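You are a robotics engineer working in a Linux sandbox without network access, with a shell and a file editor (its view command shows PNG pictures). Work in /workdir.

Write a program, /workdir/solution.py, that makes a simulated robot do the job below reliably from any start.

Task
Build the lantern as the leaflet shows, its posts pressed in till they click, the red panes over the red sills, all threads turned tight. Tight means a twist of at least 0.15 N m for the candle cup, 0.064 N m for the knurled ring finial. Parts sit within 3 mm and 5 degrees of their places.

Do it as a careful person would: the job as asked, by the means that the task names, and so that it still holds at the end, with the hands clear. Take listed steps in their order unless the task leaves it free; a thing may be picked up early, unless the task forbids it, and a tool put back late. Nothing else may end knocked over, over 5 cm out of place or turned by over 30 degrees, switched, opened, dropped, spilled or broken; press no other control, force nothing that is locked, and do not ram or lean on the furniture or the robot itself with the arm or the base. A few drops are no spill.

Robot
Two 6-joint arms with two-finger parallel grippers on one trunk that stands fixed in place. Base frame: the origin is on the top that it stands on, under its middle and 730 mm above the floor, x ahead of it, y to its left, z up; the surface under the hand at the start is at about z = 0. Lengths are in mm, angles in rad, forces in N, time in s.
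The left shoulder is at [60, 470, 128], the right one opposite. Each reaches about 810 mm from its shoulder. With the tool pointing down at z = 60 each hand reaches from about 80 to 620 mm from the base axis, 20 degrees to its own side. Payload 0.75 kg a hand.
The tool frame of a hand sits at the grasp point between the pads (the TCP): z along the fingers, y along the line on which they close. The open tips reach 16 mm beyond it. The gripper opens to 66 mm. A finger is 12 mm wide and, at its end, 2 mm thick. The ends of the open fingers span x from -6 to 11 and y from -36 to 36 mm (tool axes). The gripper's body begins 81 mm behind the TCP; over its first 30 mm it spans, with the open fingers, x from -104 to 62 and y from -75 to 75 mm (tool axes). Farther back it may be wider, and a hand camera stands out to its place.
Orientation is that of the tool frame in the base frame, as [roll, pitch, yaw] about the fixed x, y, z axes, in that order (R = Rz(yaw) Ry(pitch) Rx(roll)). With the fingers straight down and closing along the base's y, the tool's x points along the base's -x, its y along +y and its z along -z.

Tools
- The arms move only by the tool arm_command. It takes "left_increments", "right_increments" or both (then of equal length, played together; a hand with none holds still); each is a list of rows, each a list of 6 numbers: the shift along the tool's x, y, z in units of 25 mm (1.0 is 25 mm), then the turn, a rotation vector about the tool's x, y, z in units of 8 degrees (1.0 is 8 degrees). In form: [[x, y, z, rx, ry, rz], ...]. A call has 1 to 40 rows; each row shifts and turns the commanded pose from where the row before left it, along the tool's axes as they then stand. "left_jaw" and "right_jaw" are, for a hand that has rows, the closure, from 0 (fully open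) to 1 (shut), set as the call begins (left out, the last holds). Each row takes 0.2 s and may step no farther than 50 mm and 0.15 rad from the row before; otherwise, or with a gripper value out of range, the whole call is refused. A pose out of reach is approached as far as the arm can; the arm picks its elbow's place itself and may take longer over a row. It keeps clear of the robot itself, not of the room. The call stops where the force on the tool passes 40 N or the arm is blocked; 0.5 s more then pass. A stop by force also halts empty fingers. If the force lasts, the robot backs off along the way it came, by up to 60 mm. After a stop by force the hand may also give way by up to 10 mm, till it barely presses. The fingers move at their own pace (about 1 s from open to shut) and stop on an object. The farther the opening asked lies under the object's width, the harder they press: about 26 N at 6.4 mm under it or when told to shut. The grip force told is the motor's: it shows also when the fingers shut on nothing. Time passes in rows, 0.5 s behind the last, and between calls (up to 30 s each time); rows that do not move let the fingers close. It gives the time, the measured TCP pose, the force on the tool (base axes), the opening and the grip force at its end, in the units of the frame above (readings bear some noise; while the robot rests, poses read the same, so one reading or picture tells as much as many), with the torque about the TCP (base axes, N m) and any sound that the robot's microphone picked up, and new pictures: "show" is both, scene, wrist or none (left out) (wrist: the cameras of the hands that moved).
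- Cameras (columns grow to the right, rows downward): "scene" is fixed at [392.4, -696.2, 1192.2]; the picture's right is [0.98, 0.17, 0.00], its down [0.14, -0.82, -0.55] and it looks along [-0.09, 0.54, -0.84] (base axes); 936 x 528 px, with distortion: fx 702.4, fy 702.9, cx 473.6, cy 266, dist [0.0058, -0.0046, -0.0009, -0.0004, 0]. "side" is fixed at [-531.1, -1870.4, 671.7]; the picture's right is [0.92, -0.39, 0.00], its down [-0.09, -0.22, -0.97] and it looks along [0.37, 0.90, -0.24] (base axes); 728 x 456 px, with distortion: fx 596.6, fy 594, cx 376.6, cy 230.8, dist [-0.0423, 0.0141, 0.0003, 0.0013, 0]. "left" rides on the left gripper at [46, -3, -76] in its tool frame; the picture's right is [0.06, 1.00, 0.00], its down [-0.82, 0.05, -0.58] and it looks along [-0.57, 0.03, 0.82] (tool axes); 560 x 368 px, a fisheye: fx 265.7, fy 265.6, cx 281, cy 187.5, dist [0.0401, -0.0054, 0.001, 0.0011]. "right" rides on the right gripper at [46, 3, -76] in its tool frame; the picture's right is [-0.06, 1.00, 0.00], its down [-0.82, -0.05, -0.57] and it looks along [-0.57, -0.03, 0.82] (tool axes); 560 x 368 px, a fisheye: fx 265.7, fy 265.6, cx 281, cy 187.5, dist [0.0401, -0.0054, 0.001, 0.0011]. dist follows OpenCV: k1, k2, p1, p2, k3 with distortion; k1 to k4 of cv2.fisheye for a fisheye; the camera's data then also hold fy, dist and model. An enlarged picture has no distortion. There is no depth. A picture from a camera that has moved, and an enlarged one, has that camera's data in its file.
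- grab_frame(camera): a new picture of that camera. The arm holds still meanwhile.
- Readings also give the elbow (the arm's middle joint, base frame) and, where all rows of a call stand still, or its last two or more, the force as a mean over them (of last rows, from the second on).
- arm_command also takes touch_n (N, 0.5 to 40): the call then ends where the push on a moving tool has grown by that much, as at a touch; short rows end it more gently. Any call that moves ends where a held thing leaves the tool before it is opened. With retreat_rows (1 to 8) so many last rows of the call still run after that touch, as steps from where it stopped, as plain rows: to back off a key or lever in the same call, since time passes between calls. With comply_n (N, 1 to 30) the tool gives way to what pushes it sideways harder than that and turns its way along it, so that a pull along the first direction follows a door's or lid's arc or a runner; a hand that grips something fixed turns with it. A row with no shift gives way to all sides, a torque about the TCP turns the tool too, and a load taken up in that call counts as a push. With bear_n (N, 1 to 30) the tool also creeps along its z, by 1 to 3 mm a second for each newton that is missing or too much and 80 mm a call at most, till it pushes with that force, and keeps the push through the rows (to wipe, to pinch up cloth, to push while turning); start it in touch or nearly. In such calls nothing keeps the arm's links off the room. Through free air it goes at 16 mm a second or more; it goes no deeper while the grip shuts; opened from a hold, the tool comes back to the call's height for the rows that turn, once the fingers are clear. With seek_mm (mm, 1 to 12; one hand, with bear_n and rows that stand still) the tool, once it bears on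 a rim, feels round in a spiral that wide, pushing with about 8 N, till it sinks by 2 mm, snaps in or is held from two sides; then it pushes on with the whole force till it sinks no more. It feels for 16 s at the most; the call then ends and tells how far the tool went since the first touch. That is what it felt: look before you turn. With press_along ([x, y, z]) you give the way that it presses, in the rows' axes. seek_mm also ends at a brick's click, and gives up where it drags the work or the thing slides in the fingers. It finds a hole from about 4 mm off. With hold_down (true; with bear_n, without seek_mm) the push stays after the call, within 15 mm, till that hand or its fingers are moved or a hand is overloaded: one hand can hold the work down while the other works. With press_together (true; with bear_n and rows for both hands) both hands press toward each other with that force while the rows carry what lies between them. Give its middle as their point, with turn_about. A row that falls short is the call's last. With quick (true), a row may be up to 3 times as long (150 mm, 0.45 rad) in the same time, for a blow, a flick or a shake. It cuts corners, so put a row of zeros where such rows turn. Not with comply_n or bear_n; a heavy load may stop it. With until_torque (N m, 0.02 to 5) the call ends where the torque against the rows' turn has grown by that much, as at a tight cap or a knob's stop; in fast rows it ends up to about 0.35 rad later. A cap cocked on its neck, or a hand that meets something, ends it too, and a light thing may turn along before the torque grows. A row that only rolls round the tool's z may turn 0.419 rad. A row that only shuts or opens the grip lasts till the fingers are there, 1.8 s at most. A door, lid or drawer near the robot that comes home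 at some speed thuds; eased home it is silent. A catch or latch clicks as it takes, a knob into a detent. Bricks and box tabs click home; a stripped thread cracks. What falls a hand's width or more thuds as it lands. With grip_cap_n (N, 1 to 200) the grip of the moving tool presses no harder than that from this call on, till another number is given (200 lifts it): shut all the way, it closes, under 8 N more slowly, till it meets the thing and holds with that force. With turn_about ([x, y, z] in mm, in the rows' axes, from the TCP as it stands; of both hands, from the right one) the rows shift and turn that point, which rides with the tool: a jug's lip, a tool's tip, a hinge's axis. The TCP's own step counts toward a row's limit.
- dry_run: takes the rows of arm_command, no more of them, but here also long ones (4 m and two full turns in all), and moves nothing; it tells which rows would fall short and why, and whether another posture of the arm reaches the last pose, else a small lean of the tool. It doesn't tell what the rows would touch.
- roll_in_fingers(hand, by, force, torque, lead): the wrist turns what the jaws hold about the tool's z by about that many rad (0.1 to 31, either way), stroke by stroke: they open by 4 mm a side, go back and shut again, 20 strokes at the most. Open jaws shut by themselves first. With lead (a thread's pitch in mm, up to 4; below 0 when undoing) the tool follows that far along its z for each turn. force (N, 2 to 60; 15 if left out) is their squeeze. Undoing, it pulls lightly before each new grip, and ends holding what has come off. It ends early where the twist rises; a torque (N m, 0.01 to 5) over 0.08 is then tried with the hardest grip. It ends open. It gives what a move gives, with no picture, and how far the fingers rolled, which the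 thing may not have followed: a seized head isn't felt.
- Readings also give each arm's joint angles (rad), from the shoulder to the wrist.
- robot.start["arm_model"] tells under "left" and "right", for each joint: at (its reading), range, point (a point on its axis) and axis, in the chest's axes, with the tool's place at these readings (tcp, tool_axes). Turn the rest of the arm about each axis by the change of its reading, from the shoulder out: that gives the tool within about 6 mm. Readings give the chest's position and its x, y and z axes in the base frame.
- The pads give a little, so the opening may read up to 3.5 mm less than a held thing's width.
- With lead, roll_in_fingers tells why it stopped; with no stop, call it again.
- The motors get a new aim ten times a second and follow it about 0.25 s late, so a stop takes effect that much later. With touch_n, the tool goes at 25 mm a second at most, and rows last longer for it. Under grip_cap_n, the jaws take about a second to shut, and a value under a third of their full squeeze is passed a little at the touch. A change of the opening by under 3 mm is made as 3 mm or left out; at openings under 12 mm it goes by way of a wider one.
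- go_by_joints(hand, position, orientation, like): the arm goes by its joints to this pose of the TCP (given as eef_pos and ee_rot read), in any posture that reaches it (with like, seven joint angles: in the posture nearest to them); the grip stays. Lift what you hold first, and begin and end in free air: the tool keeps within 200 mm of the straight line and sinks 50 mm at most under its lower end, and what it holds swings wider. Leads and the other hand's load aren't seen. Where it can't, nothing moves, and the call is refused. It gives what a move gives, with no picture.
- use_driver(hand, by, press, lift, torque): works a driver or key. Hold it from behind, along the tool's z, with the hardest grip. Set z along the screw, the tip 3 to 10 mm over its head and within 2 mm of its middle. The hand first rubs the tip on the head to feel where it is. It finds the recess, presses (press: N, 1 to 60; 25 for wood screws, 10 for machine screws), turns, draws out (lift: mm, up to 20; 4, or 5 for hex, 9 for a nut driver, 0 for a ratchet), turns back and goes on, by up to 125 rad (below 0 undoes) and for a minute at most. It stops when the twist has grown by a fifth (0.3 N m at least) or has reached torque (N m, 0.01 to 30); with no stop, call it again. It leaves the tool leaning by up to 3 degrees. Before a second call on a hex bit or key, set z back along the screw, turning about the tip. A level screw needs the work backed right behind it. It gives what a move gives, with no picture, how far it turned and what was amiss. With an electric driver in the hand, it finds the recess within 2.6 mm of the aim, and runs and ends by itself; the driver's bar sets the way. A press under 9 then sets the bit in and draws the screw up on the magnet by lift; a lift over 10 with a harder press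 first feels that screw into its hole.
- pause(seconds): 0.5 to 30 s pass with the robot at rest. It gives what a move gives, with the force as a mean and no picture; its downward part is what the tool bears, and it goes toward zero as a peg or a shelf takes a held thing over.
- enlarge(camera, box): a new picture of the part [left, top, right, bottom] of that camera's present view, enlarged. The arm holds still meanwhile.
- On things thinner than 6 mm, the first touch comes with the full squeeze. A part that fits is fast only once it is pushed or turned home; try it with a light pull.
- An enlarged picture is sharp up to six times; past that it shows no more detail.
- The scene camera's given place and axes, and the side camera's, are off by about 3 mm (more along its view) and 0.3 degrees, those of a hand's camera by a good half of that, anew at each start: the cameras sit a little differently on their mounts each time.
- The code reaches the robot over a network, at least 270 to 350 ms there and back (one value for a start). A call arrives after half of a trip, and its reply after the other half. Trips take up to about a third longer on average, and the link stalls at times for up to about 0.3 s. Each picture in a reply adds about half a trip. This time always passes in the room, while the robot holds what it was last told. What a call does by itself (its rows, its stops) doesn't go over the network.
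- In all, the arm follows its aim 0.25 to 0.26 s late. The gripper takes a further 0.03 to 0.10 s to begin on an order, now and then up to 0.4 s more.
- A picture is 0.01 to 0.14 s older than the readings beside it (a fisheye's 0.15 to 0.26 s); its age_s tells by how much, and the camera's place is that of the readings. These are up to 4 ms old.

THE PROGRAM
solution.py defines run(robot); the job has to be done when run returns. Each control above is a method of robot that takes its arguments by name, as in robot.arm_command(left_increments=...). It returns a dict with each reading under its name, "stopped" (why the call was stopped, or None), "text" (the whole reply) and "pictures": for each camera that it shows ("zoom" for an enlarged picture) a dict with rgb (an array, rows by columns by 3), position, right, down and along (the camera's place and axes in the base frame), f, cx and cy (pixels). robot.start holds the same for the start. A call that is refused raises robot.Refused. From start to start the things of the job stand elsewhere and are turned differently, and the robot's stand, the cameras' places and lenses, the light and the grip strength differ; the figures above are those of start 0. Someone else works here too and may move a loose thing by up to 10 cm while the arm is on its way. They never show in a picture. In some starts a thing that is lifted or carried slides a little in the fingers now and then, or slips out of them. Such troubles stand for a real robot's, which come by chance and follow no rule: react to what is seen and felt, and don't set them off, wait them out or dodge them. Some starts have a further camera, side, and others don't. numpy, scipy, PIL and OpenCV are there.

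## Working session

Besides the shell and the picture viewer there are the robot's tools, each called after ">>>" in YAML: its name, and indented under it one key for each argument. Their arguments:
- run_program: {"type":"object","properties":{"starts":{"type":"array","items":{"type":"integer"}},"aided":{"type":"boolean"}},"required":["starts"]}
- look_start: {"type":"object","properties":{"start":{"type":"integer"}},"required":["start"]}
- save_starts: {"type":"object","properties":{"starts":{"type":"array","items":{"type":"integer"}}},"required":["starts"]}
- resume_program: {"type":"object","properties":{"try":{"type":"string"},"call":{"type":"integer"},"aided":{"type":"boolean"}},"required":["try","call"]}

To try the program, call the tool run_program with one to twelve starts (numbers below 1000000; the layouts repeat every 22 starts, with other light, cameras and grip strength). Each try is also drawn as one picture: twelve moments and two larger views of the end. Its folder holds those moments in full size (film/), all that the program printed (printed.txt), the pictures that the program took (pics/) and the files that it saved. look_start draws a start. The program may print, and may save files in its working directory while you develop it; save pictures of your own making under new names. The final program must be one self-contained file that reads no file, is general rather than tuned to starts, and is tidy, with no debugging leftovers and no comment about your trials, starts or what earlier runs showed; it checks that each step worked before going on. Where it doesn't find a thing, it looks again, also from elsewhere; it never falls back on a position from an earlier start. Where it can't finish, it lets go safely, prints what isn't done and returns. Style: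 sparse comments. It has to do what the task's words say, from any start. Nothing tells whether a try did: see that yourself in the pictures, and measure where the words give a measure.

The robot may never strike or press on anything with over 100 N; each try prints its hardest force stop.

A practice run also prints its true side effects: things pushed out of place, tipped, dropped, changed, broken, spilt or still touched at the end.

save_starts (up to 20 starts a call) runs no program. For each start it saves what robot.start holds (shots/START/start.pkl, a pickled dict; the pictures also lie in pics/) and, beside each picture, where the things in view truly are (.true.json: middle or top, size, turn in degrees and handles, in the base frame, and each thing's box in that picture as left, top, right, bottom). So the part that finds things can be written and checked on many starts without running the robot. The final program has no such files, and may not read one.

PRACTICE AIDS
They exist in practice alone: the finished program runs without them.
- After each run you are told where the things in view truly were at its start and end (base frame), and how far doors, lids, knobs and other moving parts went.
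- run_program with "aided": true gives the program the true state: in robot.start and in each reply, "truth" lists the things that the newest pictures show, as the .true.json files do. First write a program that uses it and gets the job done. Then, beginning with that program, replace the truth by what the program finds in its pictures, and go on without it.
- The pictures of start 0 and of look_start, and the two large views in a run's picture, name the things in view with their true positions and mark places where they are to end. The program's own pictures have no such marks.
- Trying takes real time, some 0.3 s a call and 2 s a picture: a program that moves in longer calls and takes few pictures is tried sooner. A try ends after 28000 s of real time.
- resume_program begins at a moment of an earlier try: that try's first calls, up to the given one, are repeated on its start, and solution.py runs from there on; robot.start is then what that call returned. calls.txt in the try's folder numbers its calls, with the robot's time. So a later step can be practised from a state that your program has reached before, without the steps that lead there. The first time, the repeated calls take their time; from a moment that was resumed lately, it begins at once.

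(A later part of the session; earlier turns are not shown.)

```bash
cd /workdir && cat src/j_job.py
```

```text
# ---------------------------------------------------------------- threads

ADVANCE = 1 / (2 * np.pi)  # mm to the radian
HOME = 1.6  # the height under which a part that turns no further is down on its seat


class Spanner:
    """Screws a round part down with the fingers, stroke by stroke; they take it at a height where it has a width."""

    def __init__(self, job, seat, height, width, squeeze):
        self.job, self.seat, self.thing, self.height, self.width, self.squeeze = job, seat, seat.part, height, width, squeeze
        self.take_stance(4.8)

    def take_stance(self, span):
        """Brings the hand that can make the longest and most upright stroke, up to span, to the part."""
        job, options = self.job, []
        for arm in job.arms:
            yaws = heading(self.thing.centre - arm.chain.shoulder) + np.linspace(span / 2, -span / 2, 49)
            for lean in np.arange(0, 61, 10) * DEG:
                Q, before = (arm.solve(self.tools(yaws, lean) @ shift(-EZ * back)) for back in (0, 25))
                fine = (strain(Q) < max(span, 1)) & within_limits(before)
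                fine &= job.clearance(arm, Q, spare(self.width), [self.thing], []) > 1.5
                runs = np.split(np.arange(len(yaws)), np.flatnonzero(np.diff(fine)) + 1)
                options += [(arm, lean, yaws[r]) for r in runs if fine[r[0]] and np.ptp(yaws[r]) > 0.4]
        if not options:
            raise Trouble('no room to turn the %s' % self.thing.name)
        self.arm, self.lean, yaws = max(options, key=lambda o: np.ptp(o[2]) - 1.5 * o[1])
        self.yaws, self.yaw = np.linspace(yaws[0], yaws[-1], 10 if self.lean else 6), yaws[0]
        job.make_way(self.arm, self.arm.solve(self.tools(self.yaws, self.lean)))
        job.travel(self.arm, self.arm.solve(self.tools(self.yaw, self.lean) @ shift(-EZ * 25)), jaw=spare(self.width))
        self.measure(2)
        self.arm.slide(self.tools(self.yaw, self.lean), pace=8)

    def tools(self, yaws, lean):
        return pose(down(yaws, lean), apply(self.thing.T, EZ * self.height)) @ shift(-PAD * [0.6, 1, 1])

    def measure(self, sigma=1.0):
        """How high the part stands over its seat."""
        self.view = self.job.look(self.arm, marks=self.job.lantern())
        self.thing.T = shift(EZ * self.seat.error(self.thing.T)[2]) @ self.seat.nearest(self.thing.T)
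        fit = self.job.refit(self.thing, self.view, [0.7 * sigma, 0.7 * sigma, sigma, 0.01, 0.01, 0.01], self.thing.figure)
        if not (self.view.placed and fit.sound):
            raise Trouble('the %s is not where it was' % self.thing.name)
        self.thing.T = fit.T
        return self.seat.error(fit.T)[2]

    def free_turn(self, height):
        return max((height - self.FREE_RUN) / ADVANCE, self.STEP)

    def swing(self, yaw, sink=0.0):
        yaw = max(yaw, self.yaws[-1])
        yaws = np.linspace(self.yaw, yaw, int(abs(yaw - self.yaw) / 0.08) + 2)[1:]
        path, self.yaw = self.arm.solve(shift(-EZ * sink) @ self.tools(yaws, self.lean)), yaw
        self.arm.follow(path, 38 - 10 * self.lean * bool(sink), free=not sink)

    def seize(self):
        self.arm.settle(self.tools(self.yaw, self.lean), within=(1, 1.5, 1.5 * DEG))
        self.arm.grip(0, self.squeeze)
        if abs(self.arm.opening - self.width + 1) > 3.5:
            raise Trouble('the fingers missed the %s' % self.thing.name)

    def tighten(self):
        """Turns till the part is down on its seat and a stroke finds it fast, or till the fingers only slip on it."""
        lowest, expected, in_vain, fast = np.inf, np.inf, 0.0, False
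        while in_vain < 16 and not fast:
            self.swing(self.yaws[0])
            height = self.measure()
            if height < lowest - 0.4:
                lowest, in_vain = height, 0.0
            stopped = self.stroke(min(height, expected))
            turned = self.yaws[0] - self.yaw
            expected, in_vain = height - ADVANCE * turned, in_vain + max(turned, 1)
            fast = stopped and expected < HOME
        self.job.withdraw(self.arm)
        return fast or lowest < HOME


class CupSpanner(Spanner):
    """Goes by the twist that the arm feels, in short steps once the cup is nearly down."""

    TWIST, STEP, FREE_RUN = 0.24, 0.14, 0.8

    def __init__(self, job, seat):
        super().__init__(job, seat, 22, 44.4, 20)
        friction = [self.twist(yaw) for yaw in self.yaws[1:]]
        self.idle = partial(np.interp, xp=self.yaws[:0:-1], fp=gaussian_filter1d(friction[::-1], 0.8 if self.lean else 3))

    def twist(self, *swing):
        """The twist about the cup's axis, at the end of a swing or else at rest."""
        if swing:
            self.swing(*swing)
        reply = self.arm.reply if swing else self.job.robot.pause(seconds=0.5)
        lever = (self.arm.tool()[:3, 3] - self.thing.centre) / 1000
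        return (reply[self.arm.name + '_torque'] + np.cross(lever, reply[self.arm.name + '_contact_force']))[2]

    def feel(self):
        return np.mean([self.twist() for _ in range(3)])

    def stroke(self, height):
        self.seize()
        step, held = self.free_turn(height), -np.inf
        while self.yaw > self.yaws[-1] and self.arm.opening > self.width - 4 and held < self.idle(self.yaw) + self.TWIST:
            felt, step = self.twist(self.yaw - step, 2.5), self.STEP
            held = self.feel() if felt > self.idle(self.yaw) + 0.8 * self.TWIST else -np.inf
        self.arm.grip(spare(self.width))
        return held > self.idle(self.yaw) + self.TWIST and held > self.feel() + 0.8 * self.TWIST


class FinialSpanner(Spanner):
    """Squeezes so that the fingers slip at over twice the twist asked for, and watches whether the loop turns along.

    The dome only rests in its ring, so the last strokes are short ones that cannot raise the hand."""

    STEP, FREE_RUN = 0.45, 1.3

    def __init__(self, job, seat):
        super().__init__(job, seat, 10, 24.2, 17)
        self.headings, self.closing = [], False

    def loop_heading(self):
        turns = self.thing.T @ pose(rz(around(6) / 2))
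        fits = [Fit(self.view, [(FINIAL, T)], T, (0.3, 0.3, 0.3, 0.005, 0.005, 0.25), effort=0) for T in turns]
        return heading(max(fits, key=lambda fit: fit.score).T[:3, 0])

    def wrench(self):
        start, end = self.arm.solve(self.tools(self.yaws[[0, -1]], self.lean))
        change, self.yaw = end - start, self.yaws[-1]
        change[1:3] = 0.004, 0
        self.arm.follow([self.arm.q + change], 30, free=False)

    def stroke(self, height):
        if self.closing:
            self.headings.append(self.loop_heading())
            followed = np.abs(wrap(np.diff(self.headings[-3:]), np.pi))
            if len(followed) == 2 and followed.max() < self.STEP / 2 and height < HOME:
                return True
        elif self.free_turn(height) < 2 * self.STEP:
            self.job.withdraw(self.arm)
            self.take_stance(self.STEP)
            self.closing = True
        self.seize()
        if self.closing:
            self.wrench()
        else:
            self.swing(self.yaw - self.free_turn(height), 3.5)
        self.arm.grip(spare(self.width))
        return False


# ---------------------------------------------------------------- the job

LANTERN = blocks_shape(500, np.vstack([polygon(r, 6, z) for r, z in ((89, 0), (80, 140), (50, 165), (15, 195))]))


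def upright(turns, at, yaw=0.0):
    return pose(rz(yaw + around(turns)), at)


class Job(Hands):
    def __init__(self, robot):
        super().__init__(robot)
        self.loose = [Thing(name, kind.shape, None, kind) for name, kind in (
            ('dome', DOMES), ('crown ring', RINGS), ('candle', CANDLES), ('candle cup', CUPS), ('finial', FINIALS))]
        self.cup, self.finial = self.loose[-2:]
        self.base, self.sockets, self.first_red = None, None, None

    def survey(self):
        """Finds the board, in the scene's picture or else in a hand's, and then the loose parts."""
        scene = View(self.robot.grab_frame(camera='scene')['pictures']['scene'])
        scene.blockers = [(s, inv(scene.T) @ T, 8) for arm in self.arms for s, T in arm.parts()]
        for source in (None, *self.arms):
            for arm in self.arms:
                arm.forget()
            T = find_kit(self.picture(source) if source else scene)
            self.things = kit_at(pose(rz(heading(T[:3, 0])), [T[0, 3], T[1, 3], BOARD_TOP])) + self.loose
            if all([self.look(arm).placed for arm in self.arms]):
                self.base = self.things[1]
                self.base.placed = True
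                for thing in self.standing()[2:]:
                    self.note_home(thing)
                return self.search(self.loose)
        raise Trouble('the kit is nowhere to be seen')

    def redness(self, patches, normal, rise):
        """How red each patch, (thing, points on it), is; seen from where its face shows."""
        points = [apply(thing.T, P) for thing, P in patches]
        readings, arm, shun = [[] for _ in patches], self.free_arm(np.mean(points, (0, 1))), []
        for attempt in range(4):
            self.vantage(arm, np.vstack(points), 280, rise, shun=shun)
            view = self.look(arm)
            shun.append(view.T[:3, 3])
            for (thing, _), P, found in zip(patches, points, readings):
                facing = np.abs(unit(P - view.T[:3, 3]) @ thing.T[:3, :3] @ normal) > 0.25
                red, green, _ = view.tones(P[self.in_sight(view, P, [thing]) & facing])
                found += list(red - green)
            values = np.array([np.median(found) if len(found) > 5 else np.nan for found in readings])
            if np.diff(np.sort(values))[2] > 0.15 and np.isfinite(values).all():
                break
        return np.nan_to_num(values, nan=np.nanmean(values))

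    def sort_panes(self):
        panes = [t for t in self.things if t.kind is PANES]
        red = self.redness([(t, grid([-2], range(-20, 21, 8), range(40, 95, 8))) for t in panes], EX, 45 * DEG)
        for pane, rank in zip(panes, np.argsort(np.argsort(red))):
            pane.name = 'red pane' if rank > 2 else 'brass pane'

    def sort_sills(self):
        top = grid(SILL_CIRCLE + np.array([-2, 0, 2]), range(-15, 16, 5), [SILL_TOP])
        red = self.redness([(self.base, top @ rz(a + 30 * DEG).T) for a in around(6)], EZ, 55 * DEG)
        self.first_red = int(red[1::2].sum() > red[::2].sum())

    def track(self, arm):
        """Finds the base anew, since it stands loose on the board; what is built on it goes along."""
        built, shun = self.lantern(), []
        for spread in (4, 8, 40, 40):
            if shun:
                self.vantage(arm, self.base.corners, 300, 55 * DEG, shun=shun[1:])
            view = self.look(arm, marks=[t for t in self.standing(built) if t.firm])
            shun.append(view.T[:3, 3])
            cov = covariance((spread, spread, 0.5, 0.003, 0.003, spread / 130))
            fit = Fit(view, models(built), self.base.T, cov + carry(2 * view.cov, np.eye(4), self.base.T),
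                      models(self.standing(built)))
            if fit.sound and fit.count > 80:
                x = cov @ fit.prior @ fit.x * [1, 1, 0, 0, 0, 1]
                level = motion(self.base.T, x * (norm(x * [1, 1, 1, 1, 1, 100]) > 2.5))
                for thing in built:
                    thing.T = level @ thing.T
                return
        raise Trouble('the base is nowhere to be seen')

    def face_wick(self, candle):
        """Makes sure which end of the candle has the wick."""
        arm = self.free_arm(candle.centre)
        self.vantage(arm, candle.corners, 200, 60 * DEG)
        self.look(arm)
        view, ends = self.picture(arm, candle.centre + 1.5 * (candle.corners - candle.centre)), []
        for T in (candle.T, candle.T @ pose(rx(np.pi), 2 * CANDLE.middle)):
            T = Fit(view, [(CANDLE, T)], shift(candle.centre), (3, 3, 3, 0.06, 0.06, 0.06)).T
            wick = Fit(view, [(WICK, T)], shift(apply(T, EZ * 48)), np.repeat([0.6, 0.05], 3), search=False, effort=0)
            ends.append((wick.score if wick.count > 2 else 0.45, T))
        candle.T = max(ends, key=lambda end: end[0])[1]

    # ------------------------------------------------------------ one part

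    def sight_in(self, thing, seat, arm=None, shun=()):
        """How clearly a thing is seen in or near a seat, if at all; its pose is noted. An arm that is named stays put."""
        T = seat.poses[0] if thing.T is None else seat.nearest(thing.T)
        corners, middle = apply(T, thing.shape.corners), apply(T, thing.shape.middle)
        if not arm:
            arm = self.free_arm(middle)
            self.face(arm, corners, 260, 45 * DEG, shun)
        view = self.look(arm, np.vstack([corners, seat.mouth(30)]), seat.final and self.lantern())
        others = models(self.standing([thing]))
        fit = Fit(view, [(thing.figure, T)], shift(middle), (1.5, 1.5, 5, 0.025, 0.025, 0.03), others)
        if view.placed and fit.sound:
            sight = unit(middle - view.T[:3, 3])  # a picture tells little about the place along it
            thing.T = shift(-sight * np.clip(sight[:2] @ fit.x[:2] / (sight[:2] @ sight[:2] + 0.1), -4, 4)) @ fit.T
            thing.sunk = max(seat.depth - seat.error(thing.T)[2], 0)
            return fit.merit
        return 0.0

    def in_rack(self, part):
        shun = []
        for attempt in range(2 if part.home and part.home.depth else 0):
            if self.sight_in(part, part.home, shun=shun) > 0.45 and part.home.has_caught(part.T):
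                return True
            part.T = None
            shun.append(self.free_arm(part.home.poses[0][:3, 3]).lens.T[:3, 3])
        return False

    def recover_part(self, part, seat):
        """Finds a lost part: it may have fallen into its seat, or back into its rack, or lie on the table."""
        if part.last is not None and norm((seat.poses[0][:3, 3] - part.last)[:2]) < 30 and self.sight_in(part, seat):
            seat.part = part if seat.has_caught(part.T) else None
        elif not self.in_rack(part):
            self.search([part], part.last)

    def fetch(self, parts, seat):
        """Gets the handiest of some like parts into a hand."""
        if parts[0].kind is CANDLES and (parts[0].T[2, 2] < 0.9 or parts[0].last is not None):
            self.face_wick(parts[0])
        for attempt in range(2):
            best = UNFIT, None, None
            for part in parts:
                cost, choice = self.plan(part, seat, best[0])
                best = (cost, choice, part) if choice else best
            if best[1]:
                return self.take(best[2], *best[1])
            if parts[0].kind is PANES:
                return self.hand_over(parts[0], seat)
            self.lay_out(parts[0], seat)
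        raise Trouble('no way to grip the %s' % parts[0].name)

    def verify(self, arm, seat):
        """Checks that the part sits in its seat, first from where this hand's camera is."""
        part, middle, shun = seat.part, shift(seat.part.shape.middle), []
        for watcher in (arm, None, None):
            seen = self.sight_in(part, seat, watcher, shun)
            error = gap(seat.nearest(part.T) @ middle, part.T @ middle)
            if seen and norm(error[:3]) < 2.3 and norm(error[3:]) < 3.5 * DEG:
                part.T, part.placed, part.firm = seat.nearest(part.T), True, True
                return
            shun.append((watcher or self.free_arm(part.centre)).lens.T[:3, 3])
        if not seat.threaded and part.kind is not POSTS:
            seat.part = None
        raise Trouble('the %s does not sit in its place' % part.name)

    def put_in(self, parts, seat):
        """Gets one of some like parts into a seat; gives the hand that has just let go of it, if any."""
        for part in parts:
            if part.T is None and not seat.part:
                self.recover_part(part, seat)
        if seat.part:
            if self.sight_in(seat.part, seat) and seat.has_caught(seat.part.T):
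                return None
            seat.part.lose()
            seat.part = None
            raise Trouble('the %s has left its place' % parts[0].name)
        if all(part.T is None for part in parts):
            raise Missing('the %s is nowhere to be seen' % parts[0].name)
        if not self.holder():
            self.fetch([part for part in parts if part.T is not None], seat)
        arm = self.holder()
        self.insert(arm, seat)
        if seat.threaded:
            arm.dip(2)
        else:
            self.lower(arm, seat)
        self.let_go(arm, seat)
        return arm

    def mount(self, name, seat, finish):
        watcher = finish(self.put_in([t for t in self.things if t.name == name and not t.placed], seat), seat)
        with suppress(Trouble):
            self.track(watcher)
        self.verify(watcher, seat)
        self.heard.clear()

    # Each finish takes the hand that has just let go, if any, and gives the arm best placed to check the result.

    def leave(self, arm, seat):
        if not arm:
            return self.free_arm(seat.part.centre)
        self.withdraw(arm)
        return self.other(arm)

    def press_home(self, arm, seat):
        """Takes a post by its pin, so that the fingertips bear on its shoulder, and presses till it clicks."""
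        post, height = seat.part, POST_SHOULDER + 8.0
        post.T = seat.nearest(post.T)
        if not arm:
            choice = self.plan(post, seat)[1]
            if not choice:
                raise Trouble('no room to press the post')
            arm = choice[0]
            self.approach(post, *choice)
        tool = arm.tool()
        R = down(heading(tool[:3, 1]) - np.pi / 2, min(np.arccos(-tool[2, 2]), 30 * DEG))
        for attempt in range(6):
            if 'snap' in self.heard:
                break
            tool = pose(R, apply(seat.nearest(post.T), EZ * height)) @ shift(-PAD)
            if attempt:
                self.look(arm, marks=self.lantern())
            arm.slide(tool, pace=8)
            arm.settle(tool, within=(1, 1, 1.5 * DEG))
            arm.grip(0)
            if 2.5 < arm.opening < 8:
                self.bear_down(arm)
            else:
                height += 2 if arm.opening > 8 else -2
            arm.grip(32)
        self.withdraw(arm)
        if 'snap' not in self.heard:
            raise Trouble('the post has not clicked')
        return self.other(arm)

    def bear_down(self, arm):
        start = arm.tool()[:3, 3]
        with suppress(Trouble):
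            for force in range(6, 35, 4):
                if 'snap' in self.heard or norm(arm.tool()[:3, 3] - start) > 8 or arm.opening < 2:
                    break
                arm.follow([arm.q], push=-EZ * force)
        arm.follow([arm.q], free=False)

    def screw_down(self, arm, seat):
        watcher = self.leave(arm, seat)
        if seat.tight:
            return watcher
        spanner = (CupSpanner if seat.part is self.cup else FinialSpanner)(self, seat)
        seat.tight = spanner.tighten()
        if not seat.tight:
            seat.part = None
            raise Trouble('the %s does not screw down' % spanner.thing.name)
        return spanner.arm

    # ------------------------------------------------------------ all parts

    def cup_seat(self):
        return Seat(self.base, upright(24, EZ * CUP_FOOT), STUD_TOP - CUP_FOOT, 5.5, 24, 0.7, threaded=True)

    def finial_seat(self):
        return Seat(self.base, upright(24, EZ * (DOME_SEAT + DOME_NECK)), DOME_STUD - DOME_NECK, 7.2, 14, 0.7, threaded=True)

    def post_seats(self):
        seats = [Seat(self.base, upright(6, at), SOCKET_TOP - POST_FOOT, 8.5, 12, 1.4) for at in polygon(POST_CIRCLE, 6, POST_FOOT)]
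        return sorted(seats, key=lambda seat: -norm(seat.poses[0][:3, 3] - self.arms[0].chain.shoulder))

    def ready_finial(self):
        """Moves the finial away while there is room, if the lantern would later be in the way of the hand."""
        seat, coming = self.finial_seat(), [Thing('lantern', LANTERN, self.base.T)]
        if self.at_hand(self.finial) and not self.plan_among(self.things + coming, self.finial, seat, 14)[1]:
            self.lay_out(self.finial, seat, coming)

    def ready_cup(self):
        """Stands aside the posts that keep the hand from the cup."""
        seat = self.cup_seat()
        if self.at_hand(self.cup):
            posts = sorted((t for t in self.standing() if t.kind is POSTS), key=lambda t: norm(t.centre - self.cup.centre))[:3]
            for post in posts:
                if not self.plan(self.cup, seat)[1] and self.plan_among(self.standing(posts), self.cup, seat)[1]:
                    self.lay_out(post, self.sockets[0], [Thing('hand', LANTERN, shift(self.cup.centre))])

    def at_hand(self, thing):
        """Empties the hands, and tells whether it is known where a thing lies."""
        if self.holder():
            self.put_aside(self.holder())
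        self.search([thing], thing.last)
        return thing.T is not None

    def steps(self):
        """The leaflet's steps: the part, its seat, and what is left to do once it is in."""
        base = self.base
        yield 'candle cup', self.cup_seat(), self.screw_down
        yield 'candle', Seat(base, upright(24, EZ * (CUP_FOOT + 14)), 16, 12, 24), self.leave
        for seat in self.sockets:
            yield 'post', seat, self.press_home
        self.persist(self.sort_sills)
        for k in sorted(range(6), key=lambda k: -abs(base.T[:3, :3] @ polar(1, (k * 60 + 30) * DEG) @ [1, 1.7, 0])):
            a = (k * 60 + 30) * DEG
            seat = Seat(base, upright(2, polar(SILL_CIRCLE, a, SILL_TOP), a), POST_FOOT + POST_LENGTH - SILL_TOP, 99.5, 34, 0.8, 28)
            yield 'red pane' if k % 2 == self.first_red else 'brass pane', seat, self.leave
        yield 'crown ring', Seat(base, upright(6, EZ * RING_SEAT), 9, 5, 70), self.leave
        yield 'dome', Seat(base, upright(6, EZ * DOME_SEAT), DOME_PLATE, 3.5, 70), self.leave
        yield 'finial', self.finial_seat(), self.screw_down

    def persist(self, task, *details, tries=7):
        """Tries a task again after each mishap; a grip that keeps failing is given up."""
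        failures, mishaps = 0, []
        while len(mishaps) < tries and sum(isinstance(mishap, Missing) for mishap in mishaps) < 2:
            try:
                if mishaps:
                    self.track(self.free_arm(self.base.centre))
                    arm = self.holder()
                    failures = failures + 1 if arm else 0
                    if arm and failures > (1 if arm.opening > THIN else 2):
                        failures = 0
                        self.put_aside(arm)
                return task(*details)
            except (Trouble, self.robot.Refused) as mishap:
                mishaps.append(mishap)
                for arm in self.arms:
                    self.free(arm)
        raise Trouble(mishaps[-1])

    def prepare(self):
        self.survey()
        self.persist(self.sort_panes)
        self.persist(self.track, self.arms[1])
        self.sockets = self.post_seats()
        for ready in (self.ready_finial, self.ready_cup):
            with suppress(Trouble):
                self.persist(ready, tries=3)

    def build(self):
        self.prepare()
        for step in self.steps():
            self.persist(self.mount, *step)

    def stand_back(self):
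        for arm in self.arms:
            with suppress(Trouble):
                if arm.held:
                    self.put_aside(arm)
                self.park(arm)


def run(robot):
    job = Job(robot)
    try:
        job.build()
        print('The lantern is built.')
    except Trouble as trouble:
        left = [thing.name for thing in job.things or job.loose if thing.kind and not thing.placed]
        print('Not finished: %s. Not in place: %s.' % (trouble, ', '.join(left)))
    finally:
        job.stand_back()
```

```bash
cd /workdir && cat exp16.py && echo ------- && cat exp12.py && echo ------ && cat rec.py devtools.py && ls runs && awk 'length>125 {print FILENAME": "FNR": "length}' src/*.py
```

```text
STOP=99; LIMIT=6000
_sills=Job.sort_sills
Job.sort_sills=lambda s:_sills(s) if s.first_red is None else None
_mount=Job.mount; MIS=[]; DROP=[]
def mount(s,*a):
    try: return _mount(s,*a)
    except Trouble as e: MIS.append('%d:%s'%(REC[0]._n,str(e).replace('the ','')[:40])); raise
Job.mount=mount
def tell(name):
    r=REC[0].grab_frame(camera='scene')
    log('TRUTH',[(t['name'],np.round(t['centre']).tolist(),t.get('tilt')) for t in r.get('truth',[]) if name in t['name']])
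_fetch=Job.fetch
def fetch(s,parts,seat):
    _fetch(s,parts,seat)
    if DROP:
        DROP.pop(); arm=s.holder(); far=s.rng.choice([0,25,60]); name=arm.held.name.split()[-1]
        way=unit((seat.poses[0][:3,3]-arm.held.centre)*[1,1,0]+polar(60,s.rng.uniform(0,7)))
        T=shift(way*(far+4)+EZ*far*.6)@arm.tool()
        if s.clearance(arm,arm.solve(T))[0]<3: T=shift(EZ*far*.6+way*4)@arm.tool()
        with suppress(Trouble): arm.slide(T)
        log('DROP',arm.held.name,far,arm.held.centre.round())
        arm.grip(spare(arm.opening,10))
        try: arm.grip(0)
        finally: tell(name)
Job.fetch=fetch
def body(robot):
    failed=[]
    if STATE: j=restore()
    else:
        j=Job(robot); j.done=0; j.loose=[]; j.ready_finial=j.ready_cup=dict; j.prepare(); j.rng=np.random.default_rng(int(abs(robot.start['left_eef_pos'][0])*10))
        checkpoint(j,'survey')
    try:
        for k,step in enumerate(j.steps()):
            if j.done<=k<14 and k>1:
                log('STEP',k,step[0])
                DROP[:]=[1]*(k in (4,6,7,9,11,12,13))
                try: j.persist(j.mount,*step,tries=5)
                except Trouble as e:
                    failed.append(step[0]); log('FAILED',step[0],e); j.stand_back()
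                    if len(failed)>1 or step[0] in ('post','crown ring','dome'): break
                j.done=k+1; checkpoint(j,step[0])
        j.stand_back()
    finally: print('FAILED' if failed else 'OK',failed,j.done,'; '.join(MIS))
-------

STOP=99; LIMIT=14000
_sills=Job.sort_sills
Job.sort_sills=lambda s:_sills(s) if s.first_red is None else None
_mount=Job.mount; MIS=[]
def mount(s,*a):
    try: return _mount(s,*a)
    except Trouble as e: MIS.append('%d:%s'%(REC[0]._n,str(e).replace('the ',''))); raise
Job.mount=mount
def body(robot):
    failed=[]
    if STATE: j=restore()
    else:
        j=Job(robot); j.done=0; j.prepare()
        for t in j.loose: log('FOUND',t.name,None if t.T is None else (t.centre.round(),round(np.arccos(np.clip(t.T[2,2],-1,1))/DEG)))
        checkpoint(j,'survey')
    try:
        for k,step in enumerate(j.steps()):
            if j.done<=k<STOP:
                if step[0]=='candle' and failed: continue
                log('STEP',k,step[0])
                try: j.persist(j.mount,*step)
                except Trouble as e:
                    failed.append(step[0]); log('FAILED',step[0],e); j.stand_back()
                    if len(failed)>1 or step[0] in ('post','crown ring','dome'): break
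                j.done=k+1; checkpoint(j,step[0])
        j.stand_back()
    finally: print('FAILED' if failed else 'OK',failed,j.done,'; '.join(MIS))
------

LAST=[None]
class Recorder:
    def __init__(self, robot):
        import pickle
        self._r=robot; self.start=robot.start; self.Refused=robot.Refused; self._n=0; self._p=pickle
        self._f=open('log.pkl','wb'); self._dump('start',{},robot.start,0); self.note=None
    def _dump(self,name,kw,r,dt):
        r=dict(r)
        if r.get('pictures'):
            r['pictures']={c:{**p,'rgb':cv2.imencode('.jpg',np.ascontiguousarray(p['rgb'][...,::-1]),[cv2.IMWRITE_JPEG_QUALITY,97,cv2.IMWRITE_JPEG_SAMPLING_FACTOR,cv2.IMWRITE_JPEG_SAMPLING_FACTOR_444])[1].tobytes()} for c,p in r['pictures'].items()}
        self._p.dump(dict(n=self._n,name=name,kw=kw,r=r,dt=dt,note=getattr(self,'note',None) if self._n else None),self._f); self._f.flush()
    def __getattr__(self,name):
        if name=='note': return None
        f=getattr(self._r,name)
        def g(**kw):
            t=time.time()
            if t-T0>LIMIT: raise TimeoutError('time')
            r=f(**kw); self._n+=1; LAST[0]=r; self._dump(name,kw,r,time.time()-t); return r
        return g

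# ======================================================================== DEV
import resource, time, pickle, base64, zlib, sys, traceback, io
np.set_printoptions(precision=2,suppress=True,linewidth=220)
LOG=open('log.txt','w'); REC=[None]; STATE=None; T0=time.time()
def log(*a):
    print('[%d]'%(REC[0]._n if REC[0] else -1),*a,file=LOG,flush=True)
def fmt(d): return np.round(np.r_[d[:3],d[3:]/DEG],1)
_look=Bench.look
def look(self,arm,points=None,marks=None):
    T0=arm.tool(); v=_look(self,arm,points,marks)
    log('  look',arm.name,'zoom' if points is not None else '','%.2f/%.2f'%(LASTFIT[0].score,LASTFIT[0].proof),'' if v.placed else 'UNPLACED','corr',fmt(gap(T0,arm.tool())),'sd',fmt(np.sqrt(np.diag(carry(v.cov,np.eye(4),shift(T0[:3,3]))))))
    v.log[1]=v.T; return v
Bench.look=look
NAMES={id(v):k for k,v in list(globals().items()) if isinstance(v,(Shape,Kind))}
NAMES[id(FINGERS[0])]='FINGERS[0]'; NAMES[id(FINGERS[1])]='FINGERS[1]'
LASTFIT=[None]; FITS=[]; QUIET=[]; VIEWS=[]
_fit=Fit.__init__
def fit_init(self,view,things,*a,**k):
    _fit(self,view,things,*a,**k); views=[view]; LASTFIT[0]=self
    if len(things)==1 and hasattr(views[0],'n') and not QUIET and sys._getframe(2).f_code.co_name!='look':
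        log('    fit',NAMES[id(things[0][0])],'score %.2f/%.2f n %d'%(self.score,self.proof,self.count),'x',fmt(self.x),'sd',fmt(np.sqrt(np.diag(self.cov))))
        FITS.append((views[-1].n,views[-1].T,NAMES[id(things[0][0])],self.T,self.score))
Fit.__init__=fit_init
def trace(cls,*names):
    for name in names:
        def wrap_(f,name=name):
            def g(self,*a,**k):
                t=time.process_time(); log('>',name,*[getattr(x,'name','') for x in a])
                try: return f(self,*a,**k)
                except Trouble as e: log('! trouble in',name,e); raise
                finally:
                    if time.process_time()-t>8: log('<',name,'cpu %.1f'%(time.process_time()-t))
            return g
        if hasattr(cls,name): setattr(cls,name,wrap_(getattr(cls,name)))
trace(Bench,'travel','vantage'); trace(Hands,'take','bring','let_go','line_up','insert','lower','lay_out','set_down')
_settle=Arm.settle
def settle(self,T,point=PAD,*a,**k):
    n=REC[0]._n; r=_settle(self,T,point,*a,**k)
    log('   settle','calls',REC[0]._n-n,'left',fmt(gap(T@shift(point),self.tool()@shift(point)))); return r
Arm.settle=settle
_read=Arm.read
def read(self,reply):
    _read(self,reply)
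    if reply.get('stopped') or reply.get('heard'): log('   !!',self.name,'stopped:',reply.get('stopped'),'heard:',reply.get('heard'))
Arm.read=read
_fw=fit_widely
def fit_widely(*a): LASTFIT[0]=_fw(*a); return LASTFIT[0]
_watch=Hands.watch
def watch(self,arm,seat):
    T=_watch(self,arm,seat); R=seat.poses[0][:3,:3] if arm.held.kind is PANES else np.eye(3); e=seat.error(T); P=carry(arm.hold_doubt,T,pose(R,T[:3,3]))
    log('  SEEN',arm.held.name,fmt(np.r_[e[:3]@R,e[3:]@R]),'+-',np.sqrt(np.diag(P))[:3].round(1),'from',(unit(T[:3,3]-self.other(arm).lens.T[:3,3])@R).round(1),'F',np.round(arm.reply[arm.name+'_contact_force']))
    return T
Hands.watch=watch
def logged(cls,name,show):
    f=getattr(cls,name)
    def g(self,*a,**k):
        r=f(self,*a,**k); log('  ='+name,*show(self,r,*a)); return r
    setattr(cls,name,g)
trace(Job,'verify','sight_in','recover_part','face_wick','press_home','bear_down','screw_down','mount','sort_panes','sort_sills','ready_finial','ready_cup','track')
trace(Hands,'approach','hand_over','put_aside','free','withdraw'); trace(Finder,'search','confirm'); trace(Spanner,'tighten')
logged(Job,'sight_in',lambda s,r,t,seat,*a:(t.name,r,t.T is not None and fmt(seat.error(t.T))))
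logged(Spanner,'measure',lambda s,r,*a:('%.2f'%r,))
logged(CupSpanner,'feel',lambda s,r,*a:('%.2f'%r,))
logged(Arm,'grip',lambda s,r,*a:(s.name,a,s.opening))
logged(Job,'redness',lambda s,r,*a:(r,))
logged(Job,'track',lambda s,r,*a:(fmt(gap(s.things[0].T@pose(rz(30*DEG)),s.base.T)),))
logged(Hands,'take',lambda s,r,t,arm,G,w:(t.name,arm.name,'lean %.0f'%(np.arccos(np.clip(-G[2,2],-1,1))/DEG),'w',arm.opening,'hold',fmt(gap(inv(G),arm.hold))))
logged(Spanner,'swing',lambda s,r,*a:('%.2f'%(s.arm.reply[s.arm.name+'_torque']+np.cross((s.arm.tool()[:3,3]-s.thing.centre)/1000,s.arm.reply[s.arm.name+'_contact_force']))[2],'w',s.arm.opening,np.round(s.arm.reply[s.arm.name+'_contact_force'])))
logged(CupSpanner,'stroke',lambda s,r,h:(r,'%.1f'%(s.yaws[0]-s.yaw),'lean %.0f'%(s.lean/DEG),'%.2f'%(s.idle(s.yaw)+s.TWIST)))
logged(FinialSpanner,'stroke',lambda s,r,h:(r,'%.1f'%(s.yaws[0]-s.yaw),'lean %.0f'%(s.lean/DEG),'%d'%s.closing))
_lh=FinialSpanner.loop_heading
def loop_heading(s):
    QUIET.append(1); r=_lh(s); QUIET.pop(); log('  =lag','%.2f'%wrap((s.headings or [r])[-1]-r,np.pi)); return r
FinialSpanner.loop_heading=loop_heading
logged(Hands,'enters',lambda s,r,a,seat:(a.held.name,r))
def short(r): return [l for l in r['text'].split('\n') if not l.startswith(('right','chest','left','clock'))]
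_pic=Bench.picture
def picture(self,arm,points=None):
    v=_pic(self,arm,points); v.n=REC[0]._n; v.log=[v.n,v.T,[(NAMES[id(s)],U,m) for s,U,m in v.blockers],[(t.name,NAMES[id(t.shape)],t.T,t.firm,t.placed) for t in self.standing()]]; VIEWS.append(v.log); return v
Bench.picture=picture
_g=Finder.guesses
def guesses(self,view,thing,*a):
    QUIET.append(1); r=_g(self,view,thing,*a); QUIET.pop()
    log('   guesses',thing.name,' '.join('%.2f/%.2f%s'%(f.proof,f.score,np.round(apply(f.T,thing.shape.middle)).astype(int).tolist()) for f in r[:2]))
    if r: FITS.append((view.n,view.T,NAMES[id(thing.shape)],r[0].T,r[0].score))
    return r
Finder.guesses=guesses
_ag=Finder.agreed
def agreed(self,thing,*a):
    QUIET.append(1); r=_ag(self,thing,*a); QUIET.pop(); log('  =agreed',thing.name,'%.2f'%r[0],apply(r[1],thing.shape.middle).round()); return r
Finder.agreed=agreed
CLASSES={c.__name__:c for c in (Job,Arm,Chain,View,Thing,Seat)}
class Saver(pickle.Pickler):
    def persistent_id(self,o):
        if isinstance(o,Recorder): return 'REC[0]'
        if isinstance(o,(Shape,Kind)): return NAMES[id(o)]
        if isinstance(o,type) and o.__name__ in CLASSES: return o.__name__
        if isinstance(o,np.ndarray) and o.dtype==np.uint8 and o.size>9999: return 'None'
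class Loader(pickle.Unpickler):
    def persistent_load(self,name): return eval(name)
def checkpoint(job,label):
    b=io.BytesIO(); Saver(b,2).dump(job); n=REC[0]._n
    open('cp_%d.txt'%n,'w').write(base64.b64encode(zlib.compress(b.getvalue())).decode()); log('CHECKPOINT',label,'cpu %.0f'%time.process_time(),'real %.0f'%(time.time()-T0),'rss',resource.getrusage(0).ru_maxrss//1024)
    pickle.dump((VIEWS,FITS),open('fits.pkl','wb'))
def restore(): return Loader(io.BytesIO(zlib.decompress(base64.b64decode(STATE[1])))).load()
def run(robot):
    robot=Recorder(robot); REC[0]=robot
    if STATE: robot._n=STATE[0]
    try: body(robot)
    except Exception: traceback.print_exc(file=LOG); LOG.flush(); print(traceback.format_exc()[-300:])
    pickle.dump((VIEWS,FITS),open('fits.pkl','wb')); log('cpu',time.process_time())
003_start15
004_start14
005_start14
006_start11
006_start15
006_start19
006_start21
006_start7
006_start9
007_start11
007_start19
008_start19
009_start19
010_start19
011_start11
011_start19
012_start0
012_start1
012_start16
012_start2
012_start3
012_start6
012_start7
012_start8
013_start0
013_start1
013_start11
013_start14
013_start16
013_start2
013_start3
013_start6
013_start7
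013_start9
014_start10
015_start10
016_start10
016_start12
016_start21
017_start22
017_start23
017_start24
017_start25
017_start26
017_start27
017_start28
017_start29
017_start30
017_start31
017_start32
017_start33
018_start34
018_start35
018_start36
018_start37
018_start38
018_start39
018_start40
018_start45
018_start46
018_start47
018_start50
018_start51
019_start0
019_start1
020_start52
020_start55
020_start58
020_start59
020_start60
020_start61
020_start63
020_start64
020_start67
020_start69
020_start72
020_start73
021_start60
022_start58
023_start58
024_start58
025_start0
025_start1
025_start10
025_start11
025_start2
025_start3
025_start4
025_start5
025_start6
025_start7
025_start8
025_start9
026_start75
026_start76
026_start78
026_start79
026_start80
026_start82
026_start84
026_start87
026_start88
026_start90
026_start92
026_start93
src/f_kinds.py: 9: 127
src/f_kinds.py: 53: 128
src/g_bench.py: 20: 130
src/g_bench.py: 52: 129
src/h_find.py: 79: 126
src/h_find.py: 82: 126
src/j_job.py: 409: 132
src/j_job.py: 422: 127
src/j_job.py: 444: 132
```

```bash
cd /workdir && export OMP_NUM_THREADS=1 OPENBLAS_NUM_THREADS=1 && cat lv.sh && (time timeout 550 python sim.py 1) 2>&1 | tail -30
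```

```text
#!/bin/bash
# lv.sh RUN a b [pattern]
d=$(ls -d runs/$1* | head -1)
awk -v a=$2 -v b=$3 'match($0,/^\[[0-9]+\]/){n=substr($0,2,RLENGTH-2)+0} n>=a&&n<=b' $d/log.txt | grep -E "${4:-.}" | grep -v "> travel" | sed -E 's/ sd \[.*//; s/  +/ /g; s/\[ /[/g; s/\. / /g; s/\.\]/]/g' | cut -c1-170
 1 6s|l10....... (l0/4.8)|r70...|l30...|l30...|l20...|l20...|l20...|l20...|l50.... v6|r20e.... v27|r30.... v0|r40...... v0|r30.... v0|r50.... v6|l0...|l30...|l90....... (l40/2.2) (l20 [ 0.3 -0.4 -2.2]) 39s

real	0m39.805s
user	0m39.029s
sys	0m0.166s
```

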